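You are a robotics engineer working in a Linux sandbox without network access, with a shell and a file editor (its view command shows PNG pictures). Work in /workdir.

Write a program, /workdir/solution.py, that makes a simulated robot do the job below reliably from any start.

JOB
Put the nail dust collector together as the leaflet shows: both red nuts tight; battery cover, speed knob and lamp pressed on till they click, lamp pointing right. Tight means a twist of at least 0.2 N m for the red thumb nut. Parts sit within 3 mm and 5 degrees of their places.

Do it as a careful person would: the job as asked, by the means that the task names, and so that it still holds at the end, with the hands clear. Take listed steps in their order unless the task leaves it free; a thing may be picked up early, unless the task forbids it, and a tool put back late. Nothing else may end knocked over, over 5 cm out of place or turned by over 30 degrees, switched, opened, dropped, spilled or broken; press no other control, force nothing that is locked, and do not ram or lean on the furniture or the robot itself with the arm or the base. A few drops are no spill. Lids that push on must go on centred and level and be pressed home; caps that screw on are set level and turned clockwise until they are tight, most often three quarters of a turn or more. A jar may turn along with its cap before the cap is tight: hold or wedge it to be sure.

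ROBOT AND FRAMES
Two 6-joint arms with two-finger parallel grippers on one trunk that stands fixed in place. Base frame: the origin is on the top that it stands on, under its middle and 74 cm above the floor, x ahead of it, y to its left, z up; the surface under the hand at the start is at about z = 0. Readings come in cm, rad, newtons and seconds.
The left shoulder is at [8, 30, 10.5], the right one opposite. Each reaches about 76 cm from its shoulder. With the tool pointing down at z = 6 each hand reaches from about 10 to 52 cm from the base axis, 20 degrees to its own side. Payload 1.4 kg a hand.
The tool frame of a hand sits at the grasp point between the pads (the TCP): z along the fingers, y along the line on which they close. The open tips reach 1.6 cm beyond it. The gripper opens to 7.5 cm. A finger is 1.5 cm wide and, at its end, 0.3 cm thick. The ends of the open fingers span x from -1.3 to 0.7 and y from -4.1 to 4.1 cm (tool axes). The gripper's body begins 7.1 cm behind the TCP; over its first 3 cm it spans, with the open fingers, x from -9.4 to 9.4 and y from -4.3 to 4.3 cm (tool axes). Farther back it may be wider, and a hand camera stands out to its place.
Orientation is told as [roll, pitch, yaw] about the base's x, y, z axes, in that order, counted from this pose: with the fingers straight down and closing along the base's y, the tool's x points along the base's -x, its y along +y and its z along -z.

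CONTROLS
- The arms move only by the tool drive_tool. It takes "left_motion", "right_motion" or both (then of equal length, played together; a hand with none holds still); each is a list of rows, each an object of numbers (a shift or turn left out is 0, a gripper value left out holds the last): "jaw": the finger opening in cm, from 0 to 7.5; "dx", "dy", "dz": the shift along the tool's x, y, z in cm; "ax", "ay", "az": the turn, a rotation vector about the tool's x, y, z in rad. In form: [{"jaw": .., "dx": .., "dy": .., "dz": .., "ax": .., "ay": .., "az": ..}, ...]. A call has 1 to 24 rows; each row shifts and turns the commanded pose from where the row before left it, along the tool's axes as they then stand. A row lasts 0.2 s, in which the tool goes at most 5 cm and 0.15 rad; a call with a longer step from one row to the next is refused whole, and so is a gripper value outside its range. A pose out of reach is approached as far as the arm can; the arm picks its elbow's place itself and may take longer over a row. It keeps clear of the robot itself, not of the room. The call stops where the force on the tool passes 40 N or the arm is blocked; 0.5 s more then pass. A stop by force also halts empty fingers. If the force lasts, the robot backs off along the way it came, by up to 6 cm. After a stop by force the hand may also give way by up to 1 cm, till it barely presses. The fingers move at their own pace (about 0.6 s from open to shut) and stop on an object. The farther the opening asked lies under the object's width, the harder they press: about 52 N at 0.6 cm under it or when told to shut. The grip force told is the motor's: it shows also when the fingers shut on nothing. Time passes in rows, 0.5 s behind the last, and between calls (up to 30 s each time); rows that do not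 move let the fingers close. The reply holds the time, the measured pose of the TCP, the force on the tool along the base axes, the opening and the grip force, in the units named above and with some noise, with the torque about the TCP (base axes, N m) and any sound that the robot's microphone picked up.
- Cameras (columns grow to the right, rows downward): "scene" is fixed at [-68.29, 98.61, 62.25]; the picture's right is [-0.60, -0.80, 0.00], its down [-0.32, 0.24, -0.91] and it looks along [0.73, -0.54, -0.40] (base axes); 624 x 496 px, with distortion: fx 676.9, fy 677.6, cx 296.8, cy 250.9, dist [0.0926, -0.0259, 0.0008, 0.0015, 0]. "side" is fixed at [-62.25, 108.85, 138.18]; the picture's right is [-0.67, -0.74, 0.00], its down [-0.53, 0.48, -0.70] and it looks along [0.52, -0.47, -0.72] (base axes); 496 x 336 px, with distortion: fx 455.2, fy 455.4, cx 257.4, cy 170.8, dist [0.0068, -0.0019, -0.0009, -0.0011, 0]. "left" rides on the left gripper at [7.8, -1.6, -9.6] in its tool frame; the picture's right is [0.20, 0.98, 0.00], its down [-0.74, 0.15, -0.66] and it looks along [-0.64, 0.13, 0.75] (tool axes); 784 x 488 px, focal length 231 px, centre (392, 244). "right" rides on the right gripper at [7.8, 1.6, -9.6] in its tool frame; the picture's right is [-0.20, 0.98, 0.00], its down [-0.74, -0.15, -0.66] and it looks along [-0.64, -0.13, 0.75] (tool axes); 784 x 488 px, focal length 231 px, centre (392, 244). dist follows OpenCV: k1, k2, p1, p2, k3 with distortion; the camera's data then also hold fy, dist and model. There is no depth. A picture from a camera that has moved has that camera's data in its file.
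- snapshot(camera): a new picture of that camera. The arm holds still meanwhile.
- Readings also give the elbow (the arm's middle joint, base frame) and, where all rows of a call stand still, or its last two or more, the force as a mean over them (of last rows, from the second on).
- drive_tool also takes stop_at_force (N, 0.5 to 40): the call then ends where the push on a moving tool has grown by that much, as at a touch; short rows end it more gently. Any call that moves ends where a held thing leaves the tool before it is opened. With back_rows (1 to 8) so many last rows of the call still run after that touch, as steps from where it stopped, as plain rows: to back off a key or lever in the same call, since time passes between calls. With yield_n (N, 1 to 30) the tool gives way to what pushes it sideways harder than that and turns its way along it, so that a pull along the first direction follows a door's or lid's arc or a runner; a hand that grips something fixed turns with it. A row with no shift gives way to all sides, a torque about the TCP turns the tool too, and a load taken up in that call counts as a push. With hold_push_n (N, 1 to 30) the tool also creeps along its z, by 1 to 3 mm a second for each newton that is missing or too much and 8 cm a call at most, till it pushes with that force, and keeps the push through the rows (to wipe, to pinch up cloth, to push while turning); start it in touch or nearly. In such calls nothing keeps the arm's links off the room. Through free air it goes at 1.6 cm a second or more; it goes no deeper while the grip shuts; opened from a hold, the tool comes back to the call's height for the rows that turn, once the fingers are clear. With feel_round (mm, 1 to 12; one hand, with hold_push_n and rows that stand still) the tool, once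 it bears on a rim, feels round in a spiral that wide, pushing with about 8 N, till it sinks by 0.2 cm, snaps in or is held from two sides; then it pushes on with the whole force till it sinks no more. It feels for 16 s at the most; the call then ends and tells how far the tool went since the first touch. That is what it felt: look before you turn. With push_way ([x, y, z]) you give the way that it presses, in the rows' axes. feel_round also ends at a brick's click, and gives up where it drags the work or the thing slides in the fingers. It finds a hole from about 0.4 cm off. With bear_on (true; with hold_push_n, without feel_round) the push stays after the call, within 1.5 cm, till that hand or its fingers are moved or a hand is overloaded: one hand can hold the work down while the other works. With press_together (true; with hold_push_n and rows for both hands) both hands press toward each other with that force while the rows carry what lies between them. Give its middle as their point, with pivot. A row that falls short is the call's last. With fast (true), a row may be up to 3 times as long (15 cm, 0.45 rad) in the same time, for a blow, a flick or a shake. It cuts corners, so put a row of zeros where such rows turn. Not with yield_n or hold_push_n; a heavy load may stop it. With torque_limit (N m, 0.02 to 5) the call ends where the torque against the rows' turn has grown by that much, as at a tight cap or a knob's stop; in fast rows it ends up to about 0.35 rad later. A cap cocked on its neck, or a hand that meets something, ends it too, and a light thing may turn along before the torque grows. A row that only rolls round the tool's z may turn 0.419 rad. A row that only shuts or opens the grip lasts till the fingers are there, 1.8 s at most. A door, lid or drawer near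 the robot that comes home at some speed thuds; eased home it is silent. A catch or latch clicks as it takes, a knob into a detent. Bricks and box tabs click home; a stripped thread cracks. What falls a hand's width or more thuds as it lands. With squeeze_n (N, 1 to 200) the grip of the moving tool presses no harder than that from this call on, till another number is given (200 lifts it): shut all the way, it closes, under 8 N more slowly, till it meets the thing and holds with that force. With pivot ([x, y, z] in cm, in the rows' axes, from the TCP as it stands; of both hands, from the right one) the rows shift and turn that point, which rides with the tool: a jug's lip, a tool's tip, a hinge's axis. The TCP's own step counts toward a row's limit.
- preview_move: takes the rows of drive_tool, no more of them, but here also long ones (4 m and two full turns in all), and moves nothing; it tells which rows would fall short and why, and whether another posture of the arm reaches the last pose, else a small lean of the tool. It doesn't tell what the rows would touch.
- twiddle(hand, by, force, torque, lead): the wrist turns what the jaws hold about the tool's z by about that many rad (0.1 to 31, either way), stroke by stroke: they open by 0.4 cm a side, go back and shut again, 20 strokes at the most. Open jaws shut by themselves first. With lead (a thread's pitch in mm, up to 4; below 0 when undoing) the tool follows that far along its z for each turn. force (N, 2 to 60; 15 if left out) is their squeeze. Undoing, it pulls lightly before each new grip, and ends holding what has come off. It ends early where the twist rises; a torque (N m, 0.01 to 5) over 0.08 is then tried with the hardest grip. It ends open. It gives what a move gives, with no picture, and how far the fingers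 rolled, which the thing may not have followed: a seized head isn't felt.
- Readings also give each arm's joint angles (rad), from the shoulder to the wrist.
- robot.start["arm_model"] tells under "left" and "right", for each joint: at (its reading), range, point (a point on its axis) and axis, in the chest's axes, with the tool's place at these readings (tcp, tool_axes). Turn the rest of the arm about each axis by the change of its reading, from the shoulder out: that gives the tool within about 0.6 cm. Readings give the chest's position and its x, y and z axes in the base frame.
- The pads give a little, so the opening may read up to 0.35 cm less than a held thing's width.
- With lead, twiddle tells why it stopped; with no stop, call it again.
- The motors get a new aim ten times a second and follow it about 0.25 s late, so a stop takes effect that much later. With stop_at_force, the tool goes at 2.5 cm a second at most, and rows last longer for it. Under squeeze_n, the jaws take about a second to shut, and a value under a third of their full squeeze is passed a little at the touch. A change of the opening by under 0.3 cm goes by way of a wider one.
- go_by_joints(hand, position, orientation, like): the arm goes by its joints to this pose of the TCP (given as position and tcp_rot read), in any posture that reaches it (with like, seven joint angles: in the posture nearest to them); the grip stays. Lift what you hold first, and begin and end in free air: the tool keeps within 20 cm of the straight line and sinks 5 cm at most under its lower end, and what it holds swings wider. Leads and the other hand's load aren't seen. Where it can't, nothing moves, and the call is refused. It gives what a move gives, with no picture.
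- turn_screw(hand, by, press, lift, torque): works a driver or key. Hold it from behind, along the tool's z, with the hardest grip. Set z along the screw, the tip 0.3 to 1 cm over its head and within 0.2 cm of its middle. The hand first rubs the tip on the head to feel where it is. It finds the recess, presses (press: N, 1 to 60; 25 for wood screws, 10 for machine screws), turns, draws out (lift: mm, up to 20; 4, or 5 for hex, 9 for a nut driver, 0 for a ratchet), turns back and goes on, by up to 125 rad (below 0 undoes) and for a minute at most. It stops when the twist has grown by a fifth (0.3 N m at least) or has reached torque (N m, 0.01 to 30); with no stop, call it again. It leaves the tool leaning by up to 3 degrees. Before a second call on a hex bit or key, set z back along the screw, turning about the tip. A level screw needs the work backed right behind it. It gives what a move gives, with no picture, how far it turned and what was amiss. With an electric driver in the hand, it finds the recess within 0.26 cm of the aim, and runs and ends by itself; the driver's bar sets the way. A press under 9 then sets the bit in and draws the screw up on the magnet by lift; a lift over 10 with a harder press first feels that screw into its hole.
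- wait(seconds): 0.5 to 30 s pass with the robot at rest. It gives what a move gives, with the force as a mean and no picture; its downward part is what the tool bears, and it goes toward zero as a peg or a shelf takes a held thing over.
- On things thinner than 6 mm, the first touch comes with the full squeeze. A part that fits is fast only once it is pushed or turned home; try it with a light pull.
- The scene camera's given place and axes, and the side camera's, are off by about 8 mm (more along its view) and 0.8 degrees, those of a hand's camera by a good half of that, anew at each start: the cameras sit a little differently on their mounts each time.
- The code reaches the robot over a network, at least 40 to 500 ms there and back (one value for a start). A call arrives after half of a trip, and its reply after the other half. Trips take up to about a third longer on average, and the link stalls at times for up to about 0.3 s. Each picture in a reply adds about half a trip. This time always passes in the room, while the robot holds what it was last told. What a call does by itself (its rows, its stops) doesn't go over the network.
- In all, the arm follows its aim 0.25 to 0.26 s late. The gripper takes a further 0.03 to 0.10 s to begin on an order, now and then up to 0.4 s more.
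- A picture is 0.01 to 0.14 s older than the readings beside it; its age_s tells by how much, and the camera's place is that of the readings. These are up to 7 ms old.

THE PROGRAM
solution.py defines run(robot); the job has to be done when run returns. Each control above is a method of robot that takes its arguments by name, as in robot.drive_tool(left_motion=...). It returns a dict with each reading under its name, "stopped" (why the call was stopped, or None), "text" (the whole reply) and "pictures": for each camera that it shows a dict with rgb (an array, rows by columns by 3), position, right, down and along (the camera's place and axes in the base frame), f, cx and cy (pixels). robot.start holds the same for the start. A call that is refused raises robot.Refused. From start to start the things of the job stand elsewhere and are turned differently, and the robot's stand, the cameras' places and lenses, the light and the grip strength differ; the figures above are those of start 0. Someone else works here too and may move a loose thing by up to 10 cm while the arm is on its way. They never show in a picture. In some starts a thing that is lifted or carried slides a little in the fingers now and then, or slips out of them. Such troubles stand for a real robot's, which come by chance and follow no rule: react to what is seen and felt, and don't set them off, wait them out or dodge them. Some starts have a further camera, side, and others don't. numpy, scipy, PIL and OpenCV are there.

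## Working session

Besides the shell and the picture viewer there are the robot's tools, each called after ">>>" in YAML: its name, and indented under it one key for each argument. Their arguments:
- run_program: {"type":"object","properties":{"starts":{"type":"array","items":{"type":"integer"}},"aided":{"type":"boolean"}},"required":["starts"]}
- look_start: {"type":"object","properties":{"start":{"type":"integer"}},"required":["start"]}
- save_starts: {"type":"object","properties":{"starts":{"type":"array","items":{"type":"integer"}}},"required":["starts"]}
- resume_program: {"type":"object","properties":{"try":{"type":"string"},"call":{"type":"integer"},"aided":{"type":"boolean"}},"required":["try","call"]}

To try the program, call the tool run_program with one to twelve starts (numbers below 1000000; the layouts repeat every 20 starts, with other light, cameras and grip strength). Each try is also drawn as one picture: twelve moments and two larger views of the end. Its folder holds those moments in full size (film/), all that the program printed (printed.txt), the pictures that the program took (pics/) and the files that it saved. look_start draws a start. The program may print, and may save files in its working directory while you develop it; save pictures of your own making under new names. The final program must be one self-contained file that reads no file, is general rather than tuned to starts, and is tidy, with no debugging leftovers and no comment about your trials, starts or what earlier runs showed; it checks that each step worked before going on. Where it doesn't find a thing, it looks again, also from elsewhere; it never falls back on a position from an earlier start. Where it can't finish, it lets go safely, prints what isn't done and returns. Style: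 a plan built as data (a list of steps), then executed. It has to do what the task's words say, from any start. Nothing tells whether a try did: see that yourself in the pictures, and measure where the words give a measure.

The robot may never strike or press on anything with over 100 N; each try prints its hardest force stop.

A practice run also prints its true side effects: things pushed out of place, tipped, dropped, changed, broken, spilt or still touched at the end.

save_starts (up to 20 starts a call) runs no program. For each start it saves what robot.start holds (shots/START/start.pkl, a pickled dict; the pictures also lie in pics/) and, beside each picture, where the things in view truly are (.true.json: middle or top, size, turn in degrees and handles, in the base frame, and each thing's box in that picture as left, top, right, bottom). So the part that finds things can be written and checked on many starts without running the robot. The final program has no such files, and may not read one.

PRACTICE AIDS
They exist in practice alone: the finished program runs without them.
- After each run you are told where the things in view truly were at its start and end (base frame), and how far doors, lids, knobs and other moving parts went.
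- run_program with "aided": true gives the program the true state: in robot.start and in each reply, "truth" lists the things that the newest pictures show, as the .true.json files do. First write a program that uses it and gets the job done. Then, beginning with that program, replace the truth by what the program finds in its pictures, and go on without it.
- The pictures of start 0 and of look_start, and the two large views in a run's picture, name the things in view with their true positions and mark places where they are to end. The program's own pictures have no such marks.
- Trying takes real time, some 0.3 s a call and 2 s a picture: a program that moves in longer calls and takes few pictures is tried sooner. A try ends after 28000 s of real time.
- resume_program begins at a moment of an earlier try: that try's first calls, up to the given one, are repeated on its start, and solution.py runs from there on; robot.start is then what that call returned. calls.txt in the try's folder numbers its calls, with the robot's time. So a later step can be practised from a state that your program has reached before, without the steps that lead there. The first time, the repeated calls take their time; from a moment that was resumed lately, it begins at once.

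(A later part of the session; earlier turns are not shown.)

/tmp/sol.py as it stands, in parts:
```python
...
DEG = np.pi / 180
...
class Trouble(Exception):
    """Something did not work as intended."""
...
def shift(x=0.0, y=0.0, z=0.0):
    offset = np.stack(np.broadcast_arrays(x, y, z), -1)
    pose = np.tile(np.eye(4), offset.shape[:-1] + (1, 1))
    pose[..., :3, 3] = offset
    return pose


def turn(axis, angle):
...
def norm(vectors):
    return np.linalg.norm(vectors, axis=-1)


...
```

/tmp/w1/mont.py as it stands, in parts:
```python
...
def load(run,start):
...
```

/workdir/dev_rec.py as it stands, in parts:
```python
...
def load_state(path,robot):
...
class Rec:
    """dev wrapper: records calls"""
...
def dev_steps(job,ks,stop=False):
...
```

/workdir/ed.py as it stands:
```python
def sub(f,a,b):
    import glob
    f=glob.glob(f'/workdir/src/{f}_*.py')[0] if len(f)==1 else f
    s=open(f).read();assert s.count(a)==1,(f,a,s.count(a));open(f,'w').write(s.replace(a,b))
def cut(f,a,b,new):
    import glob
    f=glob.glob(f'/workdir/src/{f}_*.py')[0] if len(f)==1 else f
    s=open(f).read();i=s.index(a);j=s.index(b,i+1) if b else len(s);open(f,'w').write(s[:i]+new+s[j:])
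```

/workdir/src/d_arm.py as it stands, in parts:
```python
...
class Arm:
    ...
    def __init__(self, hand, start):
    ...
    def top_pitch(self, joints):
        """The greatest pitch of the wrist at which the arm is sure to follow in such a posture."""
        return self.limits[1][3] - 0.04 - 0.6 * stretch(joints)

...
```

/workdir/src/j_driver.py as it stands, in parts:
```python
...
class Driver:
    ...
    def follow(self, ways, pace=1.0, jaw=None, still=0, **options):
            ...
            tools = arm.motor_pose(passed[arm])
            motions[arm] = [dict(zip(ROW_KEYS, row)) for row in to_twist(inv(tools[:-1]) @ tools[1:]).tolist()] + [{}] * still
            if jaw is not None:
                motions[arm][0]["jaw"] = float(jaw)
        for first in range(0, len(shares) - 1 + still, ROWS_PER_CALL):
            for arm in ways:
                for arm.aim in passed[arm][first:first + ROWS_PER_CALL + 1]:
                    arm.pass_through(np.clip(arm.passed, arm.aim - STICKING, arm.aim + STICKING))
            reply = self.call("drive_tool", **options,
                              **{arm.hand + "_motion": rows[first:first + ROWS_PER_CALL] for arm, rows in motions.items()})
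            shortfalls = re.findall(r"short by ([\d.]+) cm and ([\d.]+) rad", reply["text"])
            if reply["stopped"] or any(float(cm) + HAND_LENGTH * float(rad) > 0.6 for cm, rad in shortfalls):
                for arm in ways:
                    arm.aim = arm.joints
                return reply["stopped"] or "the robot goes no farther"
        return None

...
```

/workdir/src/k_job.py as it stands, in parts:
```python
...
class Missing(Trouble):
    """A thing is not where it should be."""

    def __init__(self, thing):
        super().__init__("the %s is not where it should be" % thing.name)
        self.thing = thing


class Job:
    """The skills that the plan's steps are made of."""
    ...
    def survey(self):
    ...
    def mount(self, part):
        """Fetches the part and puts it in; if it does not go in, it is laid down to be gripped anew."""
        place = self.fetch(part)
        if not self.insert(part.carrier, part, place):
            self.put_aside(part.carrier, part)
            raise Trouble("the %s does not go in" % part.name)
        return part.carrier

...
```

```bash
cd /workdir && cat src/i_planner.py src/h_parts.py src/g_finder.py; cat dev_rec.py x14.py x13.py
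```

```text
# ---------------------------------------------------------------- planning

CRUISE = 14
DETOUR = 3
SMALL = 2.5  # A leaning hand's camera tells the distance of a part under this radius poorly.
LEVERS = np.array([40, 30, 25, 10, 15, 12])


def raised(pose, height):
    return shift(z=height) @ pose


class Planner:
    """Chooses grips, places and routes that the arms can reach without touching anything."""

    def __init__(self, scene):
        self.scene = scene
        self.footholds = [arm.foot[Y, 3] for arm in scene.arms]

    def room_at(self, points, but=(), limit=3):
        """Distance from each point to the mast and the known things, up to the limit."""
        flat = points.reshape(-1, 3)
        gaps = MAST.distance(flat, limit)
        for thing in self.scene.known(but):
            gaps = np.minimum(gaps, thing.shape.distance(apply(inv(thing.pose), flat), limit))
        return gaps.reshape(points.shape[:-1])

    def room(self, arm, joints, gap, but=(), loads=()):
        """For each posture, the least distance from the arm and its loads to anything else, the other arm being parked."""
        other, probes = self.scene.other(arm), hand_probes(SIDES[arm.hand], gap)
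        outlines = [np.pad(apply(load.local, load.shape.outline), ((0, 0), (0, 1))) for load in loads]
        hand = carry(arm.model(joints, 0), np.vstack([probes, *outlines]))
        gaps = [ball_gap(hand, arm.balls(joints, (0, 1))) + 0.8, self.robots_room(arm, joints, probes)]
        for balls in (hand, arm.balls(joints, (1, 2, 3, 5))):
            free = np.minimum(self.room_at(balls[..., :3], [*but, *loads], balls[..., 3].max() + 3), balls[..., Z])
            gaps += [(np.minimum(free, WALL - balls[..., X]) - balls[..., 3]).min(-1),
                     ball_gap(balls, other.balls(other.parked, LINK_BALLS))]
        return np.min(gaps, 0)

    def robots_room(self, arm, joints, probes):
        """The room left till the robot halts the arm to keep it off itself, or till it is where it was halted before."""
        other, hand = self.scene.other(arm), carry(arm.motor_pose(joints), probes)
        whole = np.concatenate([hand, arm.balls(joints, (2, 3, 5), True)], -2)
        return np.min([ball_gap(hand, FEET), ball_gap(hand, arm.balls(joints, (0, 1), True)),
                       ball_gap(whole, other.balls(other.parked, LINK_BALLS, True)) - 2.2,
                       norm((joints[:, None] - arm.blocked) * LEVERS).min(-1, initial=np.inf) - 3], 0)

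    def route(self, arm, goal):
        """Postures from the arm's aim to the goal, raised and drawn in as needed, and a pace for each."""
        loads = self.scene.carried(arm)
        ends = np.array([arm.aim, goal])
        if arm.leeway(goal) < 0:
            raise Trouble("a pose is out of the %s arm's reach" % arm.hand)
        least = np.minimum(self.room(arm, ends, arm.gap, loads=loads) - 0.15, 0.25)

        def room(joints):
            gaps = np.full(joints.shape[:-1], -np.inf)
            possible = arm.leeway(joints) > min(0.01, arm.leeway(ends).min() - 1e-3)
            if possible.any():
                gaps[possible] = np.concatenate([self.room(arm, some, arm.gap, loads=loads)
                                                 for some in batches(joints[possible])])
            return gaps

        def needed(joints):
            return (least + 0.16 * abs(joints[:, None] - ends) @ LEVERS).min(1, initial=1.3)

        line = between(*ends, 2.5)
        for ups, backs in ((12, 1), (14, 6)):
            grid = withdrawn(line[:, None, None], 1.8 * np.arange(ups)[:, None], 3.0 * np.arange(backs), arm.top_pitch)
            gaps = room(grid)
            tolls = 0.3 * np.maximum(CRUISE - arm.motor_pose(grid)[..., Z, 3], 0) + np.maximum(3 - gaps, 0)
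            cells = cheapest_way(gaps > needed(line)[:, None, None], tolls)
            if cells is not None:
                return grid[cells], np.clip(gaps[cells] / 3, 0.35, 1)
        way = random_way(ends, lambda joints: room(joints) > needed(joints))
        return way, np.full(len(way), 0.4)

    def crowding(self, arm, part, way, opening):
        """How tight it is for the hand on the way between two poses; infinite if it would touch."""
        ends = arm.joints_for(raised(way, np.array([0.3, 0])))
        if arm.leeway(ends).min() < 0.015:
            return np.inf
        room = self.room(arm, np.linspace(*ends, 3), opening, [part]).min()
        return 0.3 / max(room - 0.15, 0.05) + 30 * max(0.2 - room, 0) if room > -0.15 else np.inf

    def best_way(self, arm, part, ways, opening, tolls=0, bound=np.inf):
        """The least cost under the bound among these pairs of tool poses, and which pair has it."""
        strains, best = strain(arm, ways) + tolls, (np.inf, 0)
        for k in np.argsort(strains, None):
            if strains.flat[k] + 0.2 >= min(best[0], bound):
                break
            index = np.unravel_index(k, strains.shape)
            best = min(best, (strains[index] + self.crowding(arm, part, ways[index], opening), k))
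        return best[0], np.unravel_index(best[1], strains.shape)

    def placing(self, arm, part, poses, grip):
        """The cost of putting the part at the best of these poses with this grip, and that pose."""
        ways = grip.ways(arm, poses)
        tolls = strain(arm, raised(ways[:, :1], part.travel + HOVER)) / 2 + grip.toll
        if part.shape.radius < SMALL:
            tolls += 25 * max(grip.tilt - 0.22, 0)
        cost, index = self.best_way(arm, part, ways, grip.opening(NARROW), tolls)
        return cost, poses[index]

    def mountings(self, part, seat):
        """(cost, arm, grip) for each way to put the part on its seat, best first."""
        return sorted(((self.placing(arm, part, seat @ part.twins, grip)[0], arm, grip)
                       for arm in self.scene.arms for grip in part.grips), key=lambda option: option[0])

    def picking(self, part, pose, options):
        """The best of these (toll, arm, grip) for a part at this pose: cost, arm, the grip as it then lies, and roll."""
        best = np.inf, None, None, 0
        rolls = ROLLS[:1] if isinstance(part.carrier, Thing) or part.fallen else ROLLS
        for toll, arm, grip in options:
            ways, tolls = grip.ways(arm, pose @ part.twins[:, None], rolls), toll + grip.toll + 12 * abs(rolls)
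            cost, (t, r) = self.best_way(arm, part, ways, grip.opening(WIDE), tolls, best[0])
            if cost < best[0]:
                best = cost, arm, replace(grip, pose=part.twins[t] @ grip.pose), rolls[r]
        return best

    def resting_place(self, arm, part, mountings):
        """A free place for the held part, from where it can be taken with a grip that suits its seat.

        The table is trusted only as far to either side as things have stood on it.
        """
        poses = shift(*lattice(np.arange(16, 50, 3.0), np.arange(-42, 43, 3.0)).T)[:, None] @ turn(Z, np.arange(12) * np.pi / 6)
        outlines = apply(poses, part.shape.outline)
        borne = (outlines[..., Y] > min(self.footholds)) & (outlines[..., Y] < max(self.footholds))
        room = (self.room_at(outlines, [part], 7) * borne).min(-1)
        costs = strain(arm, part.grip.ways(arm, poses)) + np.where(room > 1.5, 6 / np.maximum(room, 1), np.inf)
        poses, costs = poses[costs < np.inf], costs[costs < np.inf]
        onward = [toll + strain(other, grip.ways(other, poses[:, None] @ part.twins[::len(part.twins) // 6 + 1])).min(1)
                  for toll, other, grip in mountings[:5]]
        best = np.inf, None
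        for k in np.argsort(costs + np.min(onward, 0).clip(0, 20))[:30]:
            cost = costs[k] + self.placing(arm, part, poses[[k]], part.grip)[0]
            cost += min(self.picking(part, poses[k], mountings[:5])[0], 20)
            if cost < best[0]:
                best = cost, poses[k]
        if best[1] is None:
            raise Trouble("there is no place to put the %s down" % part.name)
        return best[1]

    def stroke(self, arm, part, axis):
        """The longest run of angles, in clockwise order, through which the hand can swing round a part on this axis."""
        grip = part.grips[0]
        x, y, _ = apply(inv(axis), arm.foot[None, :3, 3])[0]
        angles = np.arctan2(-y, -x) - np.arange(-23, 24) * 6 * DEG
        joints = [arm.joints_for(raised(tools, 0.3)) for tools in np.swapaxes(grip.ways(arm, axis @ turn(Z, angles)), 0, 1)]
        free = arm.leeway(np.array(joints)).min(0) > 0.04
        if free.any():
            free[free] = self.room(arm, joints[0][free], grip.opening(NARROW), self.scene.carried(part.carrier)) > 0.6
        return angles[free & (np.cumsum(~free) == np.bincount(np.cumsum(~free), free).argmax())]


def strain(arm, ways):
    """How awkward these runs of tool poses are for the joints; infinite if out of reach."""
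    joints = arm.rough_joints_for(ways)
    spare = arm.leeway(joints).min(-1) - 0.02
    extremes = (2 * stretch(joints) + 40 * np.maximum(joints[..., 3] - arm.top_pitch(joints), 0)).max(-1)
    return np.where(spare > 0.01, 0.06 / np.maximum(spare, 0.01) + 0.1 * abs(joints[..., 0, 5]) + extremes, np.inf)


def ball_gap(some, others):
    """Least distance between two sets of balls."""
    a, b = some[..., :3], others[..., :3]
    squares = (a * a).sum(-1)[..., None] + (b * b).sum(-1)[..., None, :] - 2 * a @ np.swapaxes(b, -1, -2)
    return (np.sqrt(abs(squares)) - some[..., 3:] - others[..., None, :, 3]).min((-1, -2))


def batches(items, size=300):
    return np.array_split(items, len(items) // size + 1)


def between(start, end, step):
    return np.linspace(start, end, int(abs(end - start) @ LEVERS / step) + 2)


def random_way(ends, free):
    """Postures from one end to the other, found by growing trees of free moves from both till they meet."""
    random, trees = np.random.default_rng(), [[[end]] for end in ends]
    for first in [0, 1] * 400:
        target = ends[first] + random.normal(size=6) * 20 ** random.random() / LEVERS
        for tree in trees[first], trees[1 - first]:
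            branch = min(tree, key=lambda way: norm((way[-1] - target) * LEVERS))
            line = between(branch[-1], target, 0.8)[1:]
            reached = np.logical_and.accumulate(free(line))
            tree.append([*branch, *line[reached]])
            target = tree[-1][-1]
        if reached.all():
            return np.array(trees[0][-1] + trees[1][-1][::-1])
    raise Trouble("there is no free way for the arm")


def cheapest_way(free, tolls):
    """Free cells on the cheapest way along a grid's first axis, where each step ahead pays a toll; None if blocked."""
    cells = np.argwhere(free)
    if not (free[0, 0, 0] and free[-1, 0, 0]):
        return None
    a, b = KDTree(cells).query_pairs(1.5, output_type="ndarray").T
    costs = norm(cells[a] - cells[b]) + (cells[a, 0] != cells[b, 0]) * np.maximum(tolls[free][a], tolls[free][b])
    _, previous = dijkstra(csr_matrix((costs, (a, b)), (len(cells),) * 2), False, 0, True)
    way = [np.searchsorted(cells[:, 0], len(free) - 1)]
    while way[-1] > 0:
        way.append(previous[way[-1]])
    return tuple(cells[way[::-1]].T) if way[-1] == 0 else None




# ---------------------------------------------------------------- the parts

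TILTS = np.array([0, 7, 14, 21, 28, 34, 39, -8, -16, -24, -32, -39]) * DEG
STEEP_TILTS = np.array([45, 52, 59, -45, -52]) * DEG
ROLLS = np.array([0, 6, -6, 11, -11, 16, -16, 21, -21]) * DEG
HOVER = 1.2
WIDE, NARROW = 1.8, 0.9


@dataclass
class Grip:
    """The tool's pose on a part, the shift by which the hand comes and goes, and the widths that it grips and passes."""
    pose: np.ndarray
    standoff: np.ndarray
    width: float
    girth: float

    @property
    def tilt(self):
        return np.arccos(min(-self.pose[Z, Z], 1))

    @property
    def toll(self):
        return 2 * self.tilt + 1 / (MAX_JAW - self.width)

    def opening(self, spare):
        return min(self.girth + spare, MAX_JAW)

    def rolled(self, rolls):
        """The tool's pose on the part with the hand leaning sideways."""
        return shift(z=0.35 * self.width * np.sin(np.abs(rolls))) @ self.pose @ shift(z=1) @ turn(X, rolls) @ shift(z=-1)

    def ways(self, arm, poses, rolls=0.0):
        """Pairs of tool poses, on the part and at the standoff, for a part at these poses."""
        return np.stack([poses @ self.rolled(rolls), arm.eased(poses @ self.standoff @ self.rolled(rolls))], -3)


def grips_on(shape, tilts, width, height, degrees=(0,), back=0):
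    """The grips with the tips at this height, closing at these angles from y, that keep the hand off the shape.

    Gripping `back` from the middle brings the near end of a long part into the camera's view.
    """
    def clearance(poses, gap):
        return min(solid.distance(apply(inv(poses @ at), above).reshape(-1, 3), 1).min(initial=1)
                   for solid, at in hand_solids(gap))

    grips, above = [], shape.points[shape.points[:, Z] > height + 4]
    for tilt, way in lattice(tilts, np.radians(degrees)):
        pose = turn(Z, way) @ shift(-back, 0, height + 0.63 * abs(np.sin(tilt))) @ turn(Y, -tilt) @ DOWN @ shift(0.15, 0, -TIP)
        if PALM.distance(apply(inv(pose), shape.points), 1).min() < 0.4:
            continue
        ahead, up = 0, shape.points[:, Z].max() - height + HOVER
        if tilt in STEEP_TILTS:
            ahead, up = -4.5 * np.sin(tilt), 4.5 * np.cos(tilt)
        elif len(above):
            ahead, up = (-3.3, 5) if np.cos(way) > 0.6 else (3.3, 2.5)
        for girth in width + np.arange(4):
            grip = Grip(pose, shift(ahead * np.cos(way), ahead * np.sin(way), up), width, girth)
            way_out = np.linspace(pose, grip.standoff @ pose, 6)
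            if clearance(pose, width) > 0.12 and clearance(way_out, grip.opening(NARROW)) > 0.75:
                grips.append(grip)
                break
    return grips


class Part(Thing):
    """A loose part: how it may be gripped and where it goes in the housing.

    It looks the same after a turn by `period`. It starts to engage `travel` above its seat,
    and it is in once it has sunk below `home`. Its steep grips serve to stand it up if it has fallen over.
    """

    def __init__(self, name, shape, period, seat, travel, home, *holds):
        super().__init__(name, shape, period)
        self.seat, self.travel, self.home = shift(*seat), travel, home
        self.twins = turn(Z, np.arange(0, 2 * np.pi - 1e-6, period))
        self.grips = [grip for hold in holds for grip in grips_on(shape, TILTS, *hold)]
        self.steep_grips = grips_on(shape, STEEP_TILTS, *holds[0])
        self.grip = None


def make_parts():
    half, whole, ear_top = np.pi, 2 * np.pi, FLOOR + 2.4
    return [
        Part("filter", filter_shape(), half, (*WELL, LEDGE), DECK - LEDGE, 0.55, (1.0, 1.45), (4.86, 1.45, [90])),
        Part("grille", grille_shape(), half, (*WELL, REBATE), DECK - REBATE, 0.26, (0.86, 0.65), (3.9, 0.65, [90])),
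        Part("fan", fan_shape(), half, (*WELL, FLOOR), STUD_TOP - FLOOR - 2.03, 0.28, (3.58, 2.7, range(0, 180, 15))),
        Part("battery cover", cover_shape(), half, (*BAY, DECK), 1.3, 0.6, (4.42, 0.55, [90])),
        Part("battery", battery_shape(), half, (*BAY, BAY_FLOOR), DECK - BAY_FLOOR, 0.45, (3.6, 1.3, [90]), (6.92, 1.3)),
        Part("brush", brush_shape(), ROUND, (*BRUSH_HOLE, BAY_FLOOR), DECK - BAY_FLOOR, 0.45, (3.58, 4.2)),
        Part("wrist rest", rest_shape(), half, (0, REST_PINS[0][1], DECK), 0.81, 0.35, (4.74, 0.8, [0], 3)),
        Part("speed knob", knob_shape(), ROUND, (*SHAFT, DECK + 0.05), 1.0, 0.6, (2.6, 0.5)),
        Part("first nut", nut_shape(), ROUND, (*STUDS[0], ear_top), STUD_TOP - ear_top, 0.88, (2.52, 0.5)),
        Part("second nut", nut_shape(), ROUND, (*STUDS[1], ear_top), STUD_TOP - ear_top, 0.88, (2.52, 0.5)),
        Part("lamp", lamp_shape(), whole, (*LAMP_PIN, DECK + 0.05), 1.0, 0.6, (2.22, 2.15, range(0, 360, 15))),
    ]
# ---------------------------------------------------------------- finding things

WALL = 72
TABLE = ((1, -85), (WALL + 2, 75))


class Chart:
    """Pictures laid over one another on level planes, where a thing's outline and colour can be sought."""

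    CELL = 0.4

    def __init__(self, views, bodies, area=TABLE):
        self.views = [(view, inv(view.camera)) for view in views]
        self.bodies, self.layers, self.shares = bodies, {}, {}
        self.grid = np.stack(np.meshgrid(*[np.arange(*ends, self.CELL) for ends in zip(*area)], [0], indexing="ij"),
                             -1)[:, :, 0].astype(np.float32)

    def share(self, z):
        """How much each picture counts at each cell, by how well it shows it."""
        level = 3 * (z // 3) + 2.9
        if level not in self.shares:
            coarse = cv2.resize(self.grid, None, fx=0.25, fy=0.25) + [0, 0, level]
            weights = []
            for view, into in self.views:
                points = apply(into, coarse.reshape(-1, 3))
                sharpness = max(inv(into)[Z, 3] - level, 0) / np.maximum(norm(points), 25) ** 3
                weights.append((sharpness * ~view.hides(points, self.bodies)).reshape(coarse.shape[:2]))
            self.shares[level] = np.float32(weights / (np.sum(weights, 0) + 4e-5))
        return self.shares[level]

    def layer(self, z, colour=None):
        """Edge directions at this height, or the likeness to a colour."""
        if (z, colour) not in self.layers:
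            total = np.zeros(self.grid.shape[:2] + (1 if colour else 2,), np.float32)
            for (view, into), share in zip(self.views, self.share(z)):
                pixels = view.project(cv2.transform(self.grid, (into @ shift(z=z))[:3]))
                found = (likeness(colour, sample(view.rgb, pixels), view.table_tone)[..., None] if colour
                         else edge_field(sample(view.tones(), pixels), 0.8, 0.04))
                total += found * cv2.resize(share, total.shape[1::-1])[..., None]
            self.layers[z, colour] = total
        return self.layers[z, colour]

    def stamp(self, images, points, weights):
        """Weighted mean of the images, each read at its point's offset from every cell."""
        total = np.zeros(self.grid.shape[:2], np.float32)
        for image, cells, weight in zip(images, np.round(points[:, :2] / self.CELL).astype(int), weights / sum(weights)):
            source, target = (tuple(slice(max(s * c, 0), max(n + min(s * c, 0), 0)) for c, n in zip(cells, total.shape))
                              for s in (1, -1))
            total[target] += np.float32(weight) * image[source]
        return total

    def candidates(self, shape, stance, period):
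        """Yields poses for a shape that rests on the table in this stance, best first."""
        index = shape.facing(apply(inv(stance), [[0, 0, 1000]])[0])
        index = index[abs(shape.tangents[index] @ stance[Z, :3]) < 0.5]
        index = np.random.default_rng(0).choice(index, 100, p=shape.weights[index] / shape.weights[index].sum())
        heights = [np.round(apply(stance, points)[:, Z] * 2) / 2 for points in (shape.points[index], shape.spots)]
        bearings = np.arange(12) * np.pi / 6
        edges = {z: np.maximum(np.tensordot(np.float32([np.cos(bearings), np.sin(bearings)]), self.layer(z), (0, 2)), 0)
                 for z in set(heights[0])}
        tints = [self.layer(z, shape.colour)[..., 0] for z in heights[1]]
        best, best_yaw = np.zeros((2,) + self.grid.shape[:2])
        for yaw in np.arange(0, period + 1e-6, 0.7 / norm(apply(stance, shape.points)[:, :2]).max()):
            pose = turn(Z, yaw) @ stance
            dx, dy, _ = pose[:3, :3] @ shape.tangents[index].T
            ways = np.round(np.arctan2(-dy, dx) * 12 / np.pi).astype(int) % 12
            score = self.stamp([edges[z][way] for z, way in zip(heights[0], ways)], apply(pose, shape.points[index]),
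                               np.ones(len(index)))
            score *= self.stamp(tints, apply(pose, shape.spots), np.ones(len(tints)))
            best_yaw[score > best] = yaw
            best = np.maximum(best, score)
        while best.max() > 0.03:
            cell = np.unravel_index(best.argmax(), best.shape)
            yield shift(*self.grid[cell]) @ turn(Z, best_yaw[cell]) @ stance
            best[norm(self.grid - self.grid[cell]) < 2] = 0




import pickle as _pk, time as _tm, traceback as _tb, os as _os, sys as _sys, types as _ty
cv2.setNumThreads(1)
np.set_printoptions(precision=2,suppress=True,linewidth=220,floatmode='fixed',sign=' ')
_U=np.array([1,1,1,DEG,DEG,DEG])
class _P(_pk.Pickler):
    def persistent_id(s,o):
        if isinstance(o,Rec): return 'robot'
        if isinstance(o,(type,_ty.FunctionType)) and o.__module__==Rec.__module__ and globals().get(o.__name__) is o: return o.__name__
class _L(_pk.Unpickler):
    def persistent_load(s,k): return s.robot if k=='robot' else globals()[k]
def save_state(job,name):
    with open(name+'.pkl','wb') as f: _P(f).dump(job)
    print('STATE',name,'call',job.driver.robot.n)
def load_state(path,robot):
    l=_L(open(path,'rb'));l.robot=robot;job=l.load()
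    for t in job.scene.things: t.__dict__.setdefault('found',t.local is not None);t.__dict__.setdefault('seated',t.carrier is job.housing)
    job.__dict__.setdefault('pressed',set());job.driver.__dict__.setdefault('clicks',[])
    for a in job.arms: a.note(robot.start)
    if not robot.start.get('pictures') or len(robot.start['pictures'])<2: robot.start=dict(robot.start,pictures=_pk.load(open('/workdir/shots/0/start.pkl','rb'))['pictures'])
    for p in make_parts():
        q=job.parts[p.name];q.__dict__={**p.__dict__,**{k:v for k,v in q.__dict__.items() if k in('local','carrier','grip','seated','found')}}
    for a in job.arms: a.__dict__.setdefault('parked',posture(SIDES[a.hand]*.9,22,27,.2,0,0))
    job.housing.shape=housing_shape();job.planner.__dict__.setdefault('footholds',[-36,42])
    for a in job.arms: a.__dict__.setdefault('blocked',np.zeros((0,6)))
    return job
class Rec:
    """dev wrapper: records calls"""
    def __init__(s,robot): s._r=robot; s.start=robot.start; s.Refused=robot.Refused; s.n=0; s.truth=None; s.f=open('log.pkl','wb'); _pk.dump(s.start,s.f)
    def __getattr__(s,name):
        if name.startswith('_'): raise AttributeError(name)
        def f(**k):
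            s.n+=1
            try: o=getattr(s._r,name)(**k)
            except s.Refused as e: _pk.dump((name,k,str(e)),s.f); print('REFUSED',e); raise
            _pk.dump((name,k,o if s.n<42 else {a:b for a,b in o.items() if a!='pictures'}),s.f);s.f.flush();s.truth=o.get('truth') or s.truth
            if name!='snapshot':
                h=k.get('hand') or ('left' if 'left_motion' in k else 'right')
                std=('_position:','_tcp_rot:','_force:','_ft_torque:','_finger_gap:','_joint angles:','_elbow:','chest ','joints allow')
                extra=[l for l in o['text'].split('\n') if not l.startswith('t:') and not any(x in l for x in std)]
                print(f"  #{s.n} t{o['t']} {h[0]}",np.array(o[h+'_position']),'F',o[h+'_force'],o[h+'_ft_torque'],'g',o[h+'_finger_gap'],o[h+'_gripper_force'],{a:b for a,b in k.items() if 'motion' not in a} or '',o['stopped'] or '',extra or '')
            return o
        return f
_look=Job.look
def _dev_look(s,arm,*a,**k):
    before={t:t.pose for t in s.scene.known()}
    pic=s.driver.picture
    keep=[]
    s.driver.picture=lambda arm:(keep.append(pic(arm)),keep[-1])[1]
    err=None
    try: r=_look(s,arm,*a,**k)
    except Trouble as e: err=e
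    finally: del s.driver.picture
    n=s.driver.robot.n;v=keep[-1]
    print(f' look #{n}','nudge',v.nudge/_U,'|'.join(f" {t.name.split()[-1]} {x.match:.2f}/{x.tint:.2f}/{x.length:.0f}"+(str(to_twist(inv(before[t])@t.pose)/_U) if t in before and t.local is not None and (t.carrier is arm or norm((before[t]-t.pose)[:3,3])>.05) else '') for t,x in s.scene.last.items() if x))
    with open('looks.pkl','ab') as f: _pk.dump(dict(n=n,f=v.focal,balls=v.balls,hand=arm.hand,camera=v.camera,tool=v.tool,joints=v.joints,play=v.play,gap=arm.gap,poses={t.name:t.pose for t in s.scene.known()},held=[t.name for t in s.scene.known() if t.carrier is arm],jpg=cv2.imencode('.png',v.rgb[:,:,::-1])[1],truth=s.driver.robot.truth),f)
    if err: raise err
    return r
Job.look=_dev_look
def true_rel(job,name):
    T=job.driver.robot.truth or []
    print('  TRUE',[(t['name'],t['centre'],t['yaw'],t['tilt'],t['foot_top_z'],{k:v for k,v in t.items() if k not in('name','centre','yaw','tilt','foot_top_z','size','box')} or '') for t in T if name.split()[-1] in t['name'] or 'housing' in t['name']])
def off(job,part):
    rel=inv(job.housing.pose@part.seat)@part.pose@part.twins
    tw=to_twist(rel);return tw[norm(tw[:,3:]).argmin()]
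def true_off(job,part):
    T=job.driver.robot.truth or []
    key={'battery':'battery pack'}.get(part.name,part.name.split()[-1])
    H=[t for t in T if 'housing' in t['name']];P=[t for t in T if key in t['name']]
    if not P or part.local is None or not hasattr(part,'seat'): return ''
    p=min(P,key=lambda t:norm(np.array(t['centre'])-part.pose[:3,3]))
    if not H: return f"{p['centre']} tilt {p['tilt']}"
    h=H[0];d=turn(Z,-h['yaw']*DEG)[:2,:2]@(np.array(p['centre'])-h['centre'])[:2]-part.seat[:2,3]-[1.66*(key=='lamp'),0]
    return f"T{d} z{p['foot_top_z'][0]-part.seat[2,3]:.2f} yaw{wrap(p['yaw']-h['yaw'],360):.0f} tilt{p['tilt']}"
def DEV(job,part,*a): print('   >',part.name,*a,true_off(job,part))
def dev_steps(job,ks,stop=False):
    res=[]
    for k in ks:
        print('=== STEP',k,describe(PLAN[k]),'cpu',round(_tm.process_time()));save_state(job,f's{k}')
        try: ok=perform(job,PLAN[k])
        except Exception as e: _tb.print_exc(file=_sys.stdout);ok=False
        if not ok:
            res.append(describe(PLAN[k]));print('=== FAILED',k);save_state(job,f'fail{k}')
            if stop: break
            try: job.recover(None);job.withdraw()
            except Exception as e: _tb.print_exc(file=_sys.stdout);break
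    save_state(job,'end');print(' '*2500);print('FAILED' if res else 'ALL OK',res)

def wrap(angle, period=2 * np.pi):
    return (angle + period / 2) % period - period / 2

def run(robot):
    R=Rec(robot);job=Job(R)
    dev_steps(job,range(len(PLAN)))

def run(robot):
    R=Rec(robot);job=load_state('/workdir/runs/031_start75/s11.pkl',R);R.n=606
    dev_steps(job,[11,12,13,14,15])
```

```bash
cd /workdir && grep -n "def withdrawn" -A16 src/*.py | cut -d- -f3- ; grep -n "def top_pitch" -A8 src/d_arm.py; grep -n "def toppled" -A22 src/c_shapes.py; grep -n "def eased" -A10 src/d_arm.py; cat all7.sh t7.py st.py
```

```text
src/b_kinematics.py:48:def withdrawn(joints, up, back, top_pitch):
    """This posture with the wrist raised and drawn in; the hand leans outwards where it has to."""
    x, y, z = np.moveaxis(chain(np.eye(4), joints)[4][..., :3, 3], -1, 0)
    swing, shoulder, elbow, pitch, roll, spin = np.moveaxis(joints, -1, 0)
    moved = posture(swing, np.hypot(x, y) - back, z + up, np.pi - shoulder - elbow - pitch, roll, spin)
    moved[..., 3] = np.minimum(moved[..., 3], np.maximum(pitch, top_pitch(moved)))
    return moved


def windup(joints, lever, force):
    """How far each joint's aim must lead for the tool to push down with this force at a point of its own."""
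    *poses, tool = chain(np.eye(4), joints)
    point = apply(tool, [lever])[0]
    return [np.cross(point - pose[:3, 3], [0, 0, -force / 100]) @ pose[:3, axis] for pose, axis in zip(poses, AXES)] / STIFFNESS


118:    def top_pitch(self, joints):
119-        """The greatest pitch of the wrist at which the arm is sure to follow in such a posture."""
120-        return self.limits[1][3] - 0.04 - 0.6 * stretch(joints)
121-
122-    def motor_pose(self, joints):
123-        return chain(self.foot, joints)[-1]
124-
125-    def model(self, joints, play, errors=None):
126-        """Where the tool truly is when the motors read these angles."""
112:    def toppled(self, period):
113-        """The poses in which the shape comes to rest when it falls over; it looks the same after a turn by `period`."""
114-        middle = np.average(self.points, 0, self.weights)
115-        planes = ConvexHull(self.points).equations
116-        planes = planes[(abs(planes[:, Z]) < 0.5) & (np.arctan2(planes[:, Y], planes[:, X]) % (2 * np.pi) < period)]
117-        heights = -planes @ np.r_[middle, 1]
118-        lowest = np.where(planes[:, :3] @ planes[:, :3].T > 0.9, heights, np.inf).argmin(1)
119-        planes = planes[(lowest == np.arange(len(planes))) & (heights < 0.6 * middle[Z])]
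120-        return [shift(z=-depth) @ turn(Y, np.arccos(-z)) @ turn(Z, -np.arctan2(y, x)) for x, y, z, depth in planes]
121-
122-
123-def ray_gap(eye, points, centres):
124-    """How closely each line of sight passes each centre."""
125-    rays, offsets = points - eye, centres - eye
126-    along = unit(rays) @ offsets.T
127-    reached = np.clip(along, 0, norm(rays)[:, None])
128-    return np.sqrt(np.maximum((offsets ** 2).sum(1) - 2 * along * reached + reached ** 2, 0))
129-
130-
131-DECK = 8.54
132-WELL = (0, -2.475)
133-STUDS = ((-5.94, -2.475), (5.94, -2.475))
134-BAY = (-13.65, -2.475)
153:    def eased(self, tool):
154-        """This pose, leaning outwards about the fingertips as far as the range of the wrist and the elbow demands."""
155-        joints = np.nan_to_num(self.rough_joints_for(tool))
156-        pivot = shift(*np.moveaxis(tool[..., :3, :] @ [0, 0, TIP, 1], -1, 0)) @ turn(Z, joints[..., 0])
157-        lean = np.maximum(1.8 * (joints[..., 3] + 0.015 - self.top_pitch(joints)), stretch(joints) - 0.15).clip(0, 0.2)
158-        return pivot @ turn(Y, -lean) @ inv(pivot) @ tool
159-
160-    def balls(self, joints, links, as_read=False):
161-        """The balls that cover these links, where they truly are or else where the motors read them."""
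162-        errors = self.errors * (not as_read)
163-        poses = chain(self.foot @ from_twist(errors[18:24]), joints + errors[:6])
export OMP_NUM_THREADS=1 OPENBLAS_NUM_THREADS=1
python t7.py 0 1 2 3 4 5 6 7 8 9 > /tmp/a.txt 2>&1 &
sleep 1; python t7.py 10 11 12 13 14 15 16 17 18 19 > /tmp/b.txt 2>&1; wait; cat /tmp/a.txt /tmp/b.txt
from dev import *
def world(st):
    S=pickle.load(open(f'shots/{st}/start.pkl','rb'));it=[]
    for f in glob.glob(f'shots/{st}/pics/*.true.json'): it+=json.load(open(f))['things']
    arms=[Arm(h,S) for h in SIDES];parts=make_parts();H=Thing('housing',housing_shape());Lf=Thing('leaflet',leaflet_shape());sc=Scene(arms,[H,Lf]+parts);tr=truths(it)
    if st==0: tr.append(('knob',shift(30.1,5.4)))
    if st in(10,13,19): tr.append(('leaflet',shift(60,-22)@turn(Z,-np.pi/2)))
    for k,P in tr: sc.put([t for t in sc.things if t.name.split()[-1]==k and t.local is None][0],P,FLAT)
    for a in arms: a.joints=a.aim=a.parked
    if os.environ.get('ERR'):
        E=pickle.load(open('errs.pkl','rb'));g=np.random.default_rng([st,int(os.environ['ERR'])])
        for a in arms: a.errors=E[g.integers(len(E))]
        print('  zero',[a.errors[3:6]/DEG for a in arms])
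    return sc,arms,H,parts
ORDER=['fan','first nut','second nut','filter','grille','battery','battery cover','speed knob','wrist rest','lamp','brush']
if __name__=='__main__':
  for st in map(int,sys.argv[1:]):
    sc,arms,H,parts=world(st);pl=Planner(sc);pl.footholds+=[x.pose[1,3] for x in sc.known()];out=[];t=time.time();parts={p.name:p for p in parts}
    def go(a,T):
        j=a.joints_for(T)
        for o in arms:
            if o is not a and o.aim is not o.parked: pl.route(o,o.parked);o.aim=o.joints=o.parked
        pl.route(a,j);a.joints=a.aim=j
    def jump(a,T): a.joints=a.aim=a.joints_for(T);assert a.leeway(a.joints)>0,'jump'
    for n in ORDER:
        p=parts[n];seat=H.pose@p.seat;txt=n.split()[-1][:3]+' '
        try:
            M=pl.mountings(p,seat);best=M[0][0];O=[(min(c,best+DETOUR),a,g) for c,a,g in M]
            for k in range(3):
                c,a,g,r=pl.picking(p,p.pose,O);assert a,'nopick %.1f'%best;txt+=f"{a.hand[0]}{g.tilt/DEG:.0f}"+(f"/{r/DEG:.0f}" if r else '')+'L'*(g.width!=p.grips[0].width)+(f"w{np.arctan2(-g.pose[0,1],g.pose[1,1])/DEG:.0f}" if n=='lamp' else '')+(f"({c:.0f})" if c>6.5 else '')
                W=g.ways(a,p.pose,r);a.gap=g.opening(WIDE);go(a,W[1]);jump(a,W[0]);a.gap=g.width;jump(a,a.eased(raised(a.pose,2)));sc.put(p,a.pose@inv(g.pose),FLAT,a);p.grip=g
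                c,P=pl.placing(a,p,seat@p.twins,g)
                if c<best+DETOUR+1: break
                P=pl.resting_place(a,p,M);go(a,raised(P,HOVER)@g.pose);sc.put(p,P,FLAT);a.gap=g.opening(NARROW);jump(a,g.ways(a,P)[1]);txt+='~'
            else: raise Trouble('loop')
            go(a,raised(P,p.travel+HOVER)@g.pose);jump(a,P@g.pose);txt+=f" {c:.1f}"
            sc.put(p,P,FLAT,H);a.gap=g.opening(NARROW);jump(a,g.ways(a,P)[1])
            if 'nut' in n: txt+=f" S{max(len(pl.stroke(a,p,seat)) for a in arms)*6-6}"
            if n[-4:] in('lamp','over','knob'): c,a,g,r=pl.picking(p,P,[(6*g.tilt,a,g) for _,a,g in M]);txt+=f" P{g.tilt/DEG:.0f}" if a else ' NOPRESS'
        except (Trouble,AssertionError) as e:
            txt+=' !!'+str(e).upper();sc.put(p,seat,FLAT,H)
            for a in arms: a.joints=a.aim=a.parked
        out.append(txt)
    print(st,round(time.time()-t),'|'.join(out),flush=True)
import glob,pickle,sys,os
_src=''.join(open(f).read() for f in sorted(glob.glob('/workdir/src/*.py')))+open('/workdir/dev_rec.py').read()
open('/workdir/_st.py','w').write(_src)
exec(compile(_src,'/workdir/_st.py','exec'))
def state(run,start,name):
    l=_L(open(f'/workdir/runs/{run:03d}_start{start}/{name}.pkl','rb'));l.robot=None;return l.load()
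def stream(run,s):
    f=open(f'/workdir/runs/{run:03d}_start{s}/log.pkl','rb');L=[]
    while True:
        try:L.append(pickle.load(f))
        except EOFError: return L
```

```bash
cd /workdir && cat > e11.py <<'E'
from ed import *
sub('b',"    moved[..., 3] = np.minimum(moved[..., 3], np.maximum(pitch, top_pitch(moved)))","    moved[..., 3] = np.minimum(moved[..., 3], top_pitch(moved) + np.maximum(pitch - top_pitch(joints), 0))")
sub('k','''    def __init__(self, thing):
        super().__init__("the %s is not where it should be" % thing.name)''','''    def __init__(self, thing, complaint="is not where it should be"):
        super().__init__("the %s %s" % (thing.name, complaint))''')
sub('k','''raise Trouble("the %s does not go in" % part.name)''','''raise Missing(part, "does not go in")''')
sub('k','''if it does not go in, it is laid down to be gripped anew.''','''if it does not go in, it is laid down to be sought and gripped anew.''')
E
python e11.py; cat dev.py | head -30; cat t58.py; cat t57.py
```

```text
import glob,pickle,time,sys,os,json
os.environ.setdefault('OPENBLAS_NUM_THREADS','1')
_src=''.join(open(f).read() for f in sorted(glob.glob('/workdir/src/*.py')))
open('/workdir/_all.py','w').write(_src)
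from _all import *
import _all as A
from mont import mont
np.set_printoptions(precision=2,suppress=True,linewidth=190,floatmode='fixed',sign=' ')
def loadlog(run,start): return pickle.load(open(f'/workdir/runs/{run:03d}_start{start}/log.pkl','rb'))
KEY={'housing':'housing','unit':'fan','filter':'filter','grille':'grille','pack':'battery','brush':'brush','rest':'rest','nut':'nut','cover':'cover','knob':'knob','lamp':'lamp','leaflet':'leaflet'}
def truths(items):
    out={}
    for t in items:
        k=KEY.get(t['name'].split()[-1])
        if k: out[(k,tuple(t['centre']))]=shift(*t['centre'][:2],t['foot_top_z'][0])@turn(Z,t['yaw']*DEG)@shift(-1.65*(k=='lamp'))
    return [(k[0],v) for k,v in out.items()]
def draw(view,items,k=1,hide=True,gamma=.8):
    im=cv2.resize((255*(view.rgb[:,:,::-1]/255.)**gamma).astype(np.uint8),None,fx=k,fy=k,interpolation=cv2.INTER_CUBIC)
    for n,(sh,P) in enumerate(items):
        T=inv(view.camera)@P;i=sh.facing(inv(T)[:3,3]);p=apply(T,sh.points[i])
        if hide and len(p): p=p[~view.hides(p,items[:n]+items[n+1:])]
        for u in view.project(p): cv2.circle(im,(int((u[0]+.5)*k),int((u[1]+.5)*k)),int(k>2),(0,255,0),-1)
    return im[::-1,::-1].copy()
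exec(open('st.py').read())
import json
from PIL import Image
DEV=lambda job,part,*a:print('  >',part.name,*a)
def pview(job,run,s,n):
    f=glob.glob(f'runs/{run:03d}_start{s}/pics/{n:03d}_[lr]*.json')[0];J=json.load(open(f));a=job.arms['right' in f]
    J['rgb']=np.array(Image.open(f[:-4]+'png').convert('RGB'));a.joints=solve(a.foot,camera_pose(J)@inv(a.told_mount));a.play=np.zeros(6)
    o=job.scene.other(a);o.joints=o.parked
    return View(a,J,job.arms)
if __name__=='__main__':
  for s,name,first,second in ((104,'wrist rest',(818,820,823),(826,828,832,835)),):
    job=state(35,s,'s14');p=job.parts[name];V=[]
    for n in first+second:
        v=pview(job,34,s,n);V.append(v);job.scene.observe(v,job.scene.known([job.leaflet]));x=job.scene.last[p]
        print(n,x and (round(x.match,2),round(x.tint,2)),off(job,p)/_U)
        if n==first[-1]: print('rate',job.scene.rate(p,V));job.judge(p)
    job.find([p],V[3:],p.pose[:2,3]+np.array([[-1],[1]])*24);job.judge(p)
import glob,re,collections
R=collections.defaultdict(list)
for f in sorted(glob.glob('runs/03[35]_start*/printed.txt')):
    t=open(f).read()
    if 'FAILED' in t: continue
    t=t[t.index('=== STEP 14'):]
    for m in re.finditer(r'> (.*) rate ([\d.]+).*\n\s+> .* JUDGE \[(.*?)\] (\S+) (\w+)',t):
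        v=list(map(float,m.group(3).split()));R[m.group(1)].append((float(m.group(4)),round((v[0]**2+v[1]**2)**.5,2),round(float(m.group(2)),2),abs(v[5])))
for k,v in R.items():
    print(k,'rise',sorted(x[0] for x in v)[-5:],'xy',sorted(x[1] for x in v)[-3:],'rate',sorted(x[2] for x in v)[:5],'yaw',sorted(x[3] for x in v)[-2:])
```

```bash
cd /workdir && nproc && cat > t59.py <<'E'
import os
os.environ['OPENBLAS_NUM_THREADS']='1'
exec(open('st.py').read())
import time
KEY={'housing':'housing','unit':'fan','filter':'filter','grille':'grille','pack':'battery','brush':'brush','rest':'rest','nut':'nut','cover':'cover','knob':'knob','lamp':'lamp','leaflet':'leaflet'}
class Fake:
    class Refused(Exception):pass
    def __init__(s,run,st):
        s.f=open(f'/workdir/runs/{run:03d}_start{st}/log.pkl','rb');s.start=pickle.load(s.f);s.T={}
    def nxt(s,name):
        n,k,o=pickle.load(s.f);assert n==name,(n,name)
        for t in o.get('truth') or []:
            k=KEY.get(t['name'].split()[-1])
            if k: s.T[k,tuple(np.round(t['centre'][:2])) if k=='nut' else 0]=shift(*t['centre'][:2],t['foot_top_z'][0])@turn(Z,t['yaw']*DEG)@shift(-1.65*(k=='lamp'))
        return o
    def drive_tool(s,**k):return s.nxt('drive_tool')
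    def snapshot(s,**k):return s.nxt('snapshot')
if __name__=='__main__':
  for a in sys.argv[1:]:
    run,st=map(int,a.split(':'));R=Fake(run,st);job=Job(R);F={}
    DEV=lambda job,part,*a:F.__setitem__(part.name,a[1])
    t=time.time()
    try: job.survey()
    except Exception as e: print('ERR',repr(e))
    out=[]
    for th in job.scene.things:
        k=th.name.split()[-1];c=[P for (kk,_),P in R.T.items() if kk==k]
        d=min([norm((P-th.pose)[:2,3]) for P in c] or [-1]) if th.found else 99
        f=sorted(F.get(th.name,[0]))[::-1]
        out.append(f"{k[:3]} {d:.1f}/{f[0]:.2f}"+(f"({f[1]:.2f})" if len(f)>1 and f[1]>.25 and k!='nut' else '')+('!!' if d>1.8 else ''))
    print(a,round(time.time()-t),' '.join(out),flush=True)
E
ls runs | grep -E "^03[35]" | tr '\n' ' '; export OMP_NUM_THREADS=1; (python t59.py 35:104 35:108 35:111 35:112 35:113 35:114 > /tmp/a.txt 2>&1 &  sleep 2; python t59.py 35:115 35:116 35:117 35:118 35:119 35:124 > /tmp/b.txt 2>&1; wait); cat /tmp/a.txt /tmp/b.txt
```

```text
2
033_start56 033_start65 033_start72 033_start78 033_start80 033_start82 033_start84 033_start87 033_start90 033_start93 033_start97 033_start99 035_start104 035_start108 035_start111 035_start112 035_start113 035_start114 035_start115 035_start116 035_start117 035_start118 035_start119 035_start124 35:104 38 hou 0.2/0.80(0.80) lea 0.1/0.79(0.77) fil 0.4/0.76(0.65) gri 0.3/0.64(0.63) fan 0.3/0.66 cov 0.2/0.86(0.86) bat 0.2/0.82(0.82) bru 0.4/0.68(0.67) res 0.3/0.81(0.81) kno 0.2/0.77(0.77) nut 0.3/0.85 nut 0.3/0.74 lam 0.2/0.60(0.33)
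35:108 38 hou 0.1/0.76(0.76) lea 0.2/0.86(0.84) fil 0.3/0.73(0.72) gri 0.3/0.63(0.63) fan 0.2/0.60 cov 0.3/0.93(0.93) bat 0.4/0.82(0.82) bru 0.2/0.60(0.60) res 0.2/0.74(0.74) kno 0.2/0.75 nut 0.3/0.82 nut 0.3/0.77 lam 0.4/0.70(0.28)
35:111 42 hou 0.2/0.62(0.61) lea 0.5/0.76(0.74) fil 0.2/0.66(0.66) gri 0.3/0.54(0.31) fan 0.4/0.54 cov 0.4/0.86(0.86) bat 0.4/0.65(0.65) bru 0.4/0.69 res 0.4/0.88(0.88) kno 0.4/0.74(0.73) nut 0.2/0.74 nut 0.5/0.66 lam 0.5/0.73(0.73)
35:112 42 hou 0.2/0.67(0.66) lea 0.3/0.74(0.73) fil 0.2/0.66(0.66) gri 0.2/0.58 fan 0.4/0.56(0.43) cov 0.5/0.85(0.85) bat 0.5/0.81(0.81) bru 0.5/0.66 res 0.4/0.86(0.86) kno 0.4/0.80 nut 0.4/0.76 nut 0.5/0.69 lam 0.5/0.75(0.33)
35:113 40 hou 0.2/0.72(0.72) lea 0.1/0.79(0.78) fil 0.3/0.59(0.59) gri 0.1/0.61(0.61) fan 0.5/0.53 cov 0.4/0.78(0.77) bat 0.5/0.85(0.85) bru 0.2/0.59(0.26) res 0.3/0.69(0.69) kno 0.4/0.60 nut 0.5/0.72 nut 0.4/0.64 lam 0.4/0.55
35:114 41 hou 0.2/0.77(0.77) lea 0.3/0.84(0.83) fil 0.3/0.78(0.78) gri 0.3/0.57(0.57) fan 0.3/0.62 cov 0.2/0.92(0.92) bat 0.3/0.72(0.71) bru 0.2/0.69(0.68) res 0.2/0.79(0.79) kno 0.1/0.78(0.77) nut 0.2/0.80 nut 0.3/0.77 lam 0.2/0.65(0.26)
35:115 38 hou 0.1/0.77(0.77) lea 0.5/0.76(0.75) fil 0.3/0.71(0.71) gri 0.3/0.62(0.27) fan 0.6/0.63 cov 0.5/0.90(0.90) bat 0.4/0.65(0.65) bru 0.4/0.73(0.72) res 0.5/0.79(0.78) kno 0.4/0.83 nut 0.4/0.80 nut 0.4/0.78 lam 0.7/0.70
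35:116 38 hou 0.1/0.74(0.74) lea 0.3/0.81(0.77) fil 0.4/0.74(0.74) gri 0.2/0.58(0.58) fan 0.2/0.52(0.43) cov 0.3/0.85(0.84) bat 0.4/0.68(0.68) bru 0.4/0.66(0.65) res 0.3/0.79(0.79) kno 0.2/0.75 nut 0.3/0.72 nut 0.1/0.44 lam 0.4/0.66
35:117 39 hou 0.2/0.72(0.72) lea 0.4/0.80(0.78) fil 0.5/0.75(0.40) gri 0.4/0.59(0.59) fan 0.1/0.58(0.44) cov 0.2/0.90(0.90) bat 0.3/0.77(0.77) bru 0.2/0.59 res 0.2/0.86(0.86) kno 0.0/0.70 nut 0.2/0.77 nut 0.2/0.75 lam 0.3/0.72
35:118 40 hou 0.1/0.79(0.79) lea 0.3/0.83(0.82) fil 0.2/0.74(0.74) gri 0.2/0.61(0.61) fan 0.3/0.60 cov 0.5/0.81(0.81) bat 0.5/0.69(0.69) bru 0.4/0.71(0.70) res 0.5/0.78(0.78) kno 0.4/0.81(0.81) nut 0.4/0.85 nut 0.5/0.77 lam 0.5/0.72(0.25)
35:119 40 hou 0.3/0.63(0.63) lea 0.3/0.84(0.83) fil 0.3/0.68(0.65) gri 0.0/0.59(0.58) fan 0.5/0.56 cov 0.5/0.78(0.78) bat 0.6/0.81(0.81) bru 0.5/0.67 res 0.6/0.78(0.77) kno 0.4/0.78 nut 0.4/0.63 nut 0.4/0.57 lam 0.4/0.66
35:124 40 hou 0.2/0.76(0.76) lea 0.3/0.79(0.77) fil 0.5/0.62(0.62) gri 0.4/0.59(0.59) fan 0.2/0.60 cov 0.2/0.78(0.78) bat 0.1/0.71(0.71) bru 0.2/0.66(0.66) res 0.1/0.80(0.80) kno 0.1/0.71(0.71) nut 0.1/0.80 nut 0.2/0.70 lam 0.2/0.52(0.27)
```

```bash
cd /workdir && cat > x13.py <<'E'

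def run(robot):
    R=Rec(robot);job=load_state('/workdir/runs/035_start108/s13.pkl',R);R.n=695
    dev_steps(job,[13,14,15])
E
cat src/*.py dev_rec.py x13.py > solution.py; export OMP_NUM_THREADS=1; (python t59.py $(ls runs | grep -E "^03[23]" | sed 's/^0//;s/_start/:/') > /tmp/c.txt 2>&1 &) ; cat p.sh tr.sh lk.py
```

```text
#!/bin/bash
# p.sh run start
cat /workdir/runs/$(printf %03d $1)_start$2/printed.txt | sed -E "s/'(left|right)_mean[^']*'(, )?//g; s/'stops so far[^']*'(, )?//; s/'head pan[^']*'(, )?//; s/\[\]//; s/ +/ /g" | cut -c1-${W:-260}
#!/bin/bash
# tr.sh run : troubles
for d in runs/$(printf %03d $1)_start*; do s=${d##*start}; echo "--- $s"; W=400 bash p.sh $1 $s | awk '/^ #/{n=$1} /^(place|press on|tighten|survey|withdraw|inspect|check)[a-z ]*:|Error|Trouble:/{print n, substr($0,1,130)} /heard/&&!/heard: snap/{print n, substr($0,index($0,"heard"),60)}' | awk '{k=$0; sub(/^[^ ]* /,"",k); if(k==p){printf " +"} else {printf "\n%s",$0}; p=k}' | tail -n +2; echo; done
# usage: lk.py run start n[,n...] [zoom] [crop x0 y0 x1 y1]
from dev import *
def looks(run,start):
    f=open(f'/workdir/runs/{int(run):03d}_start{start}/looks.pkl','rb');L=[]
    while True:
        try:L.append(pickle.load(f))
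        except EOFError: return L
def stream(run,start):
    f=open(f'/workdir/runs/{int(run):03d}_start{start}/log.pkl','rb');L=[]
    while True:
        try:L.append(pickle.load(f))
        except EOFError: return L
SH={p.name:p.shape for p in make_parts()};SH['housing']=housing_shape();SH['leaflet']=leaflet_shape()
def render(l,k=1,overlay=True,gamma=.75):
    im=cv2.imdecode(l['jpg'],1);im=(255*(im/255.)**gamma).astype(np.uint8)
    im=cv2.resize(im,None,fx=k,fy=k,interpolation=cv2.INTER_CUBIC);f=l.get('f',230.6)
    if overlay:
      for n,P in l['poses'].items():
        sh=SH[n];T=inv(l['camera'])@P;p=apply(T,sh.points[sh.facing(inv(T)[:3,3])]);p=p[p[:,2]>1]
        for m,Q in l['poses'].items():
            if m!=n and len(p):
                into=inv(Q)@l['camera'];p=p[~SH[m].hides(into[:3,3],apply(into,p))]
        for u in p[:,:2]/p[:,2:]*f+[391.5,243.5]:
            if abs(u).max()<2000: cv2.circle(im,(int((u[0]+.5)*k),int((u[1]+.5)*k)),int(k>2),(0,255,0) if n not in l['held'] else (0,255,255),-1)
    return im[::-1,::-1].copy()
if __name__=='__main__':
    L={l['n']:l for l in looks(sys.argv[1],sys.argv[2])};ns=[int(x) for x in sys.argv[3].split(',')]
    k=float(sys.argv[4]) if len(sys.argv)>4 else 1;ims=[render(L[abs(n)],k,n>0) for n in ns]
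    if len(sys.argv)>5:
        x0,y0,x1,y1=[int(float(x)*k) for x in sys.argv[5:9]];ims=[i[y0:y1,x0:x1] for i in ims]
    mont(ims,max(1,min(len(ims),1600//ims[0].shape[1])),'/workdir/v/a.png',labels=ns)
```

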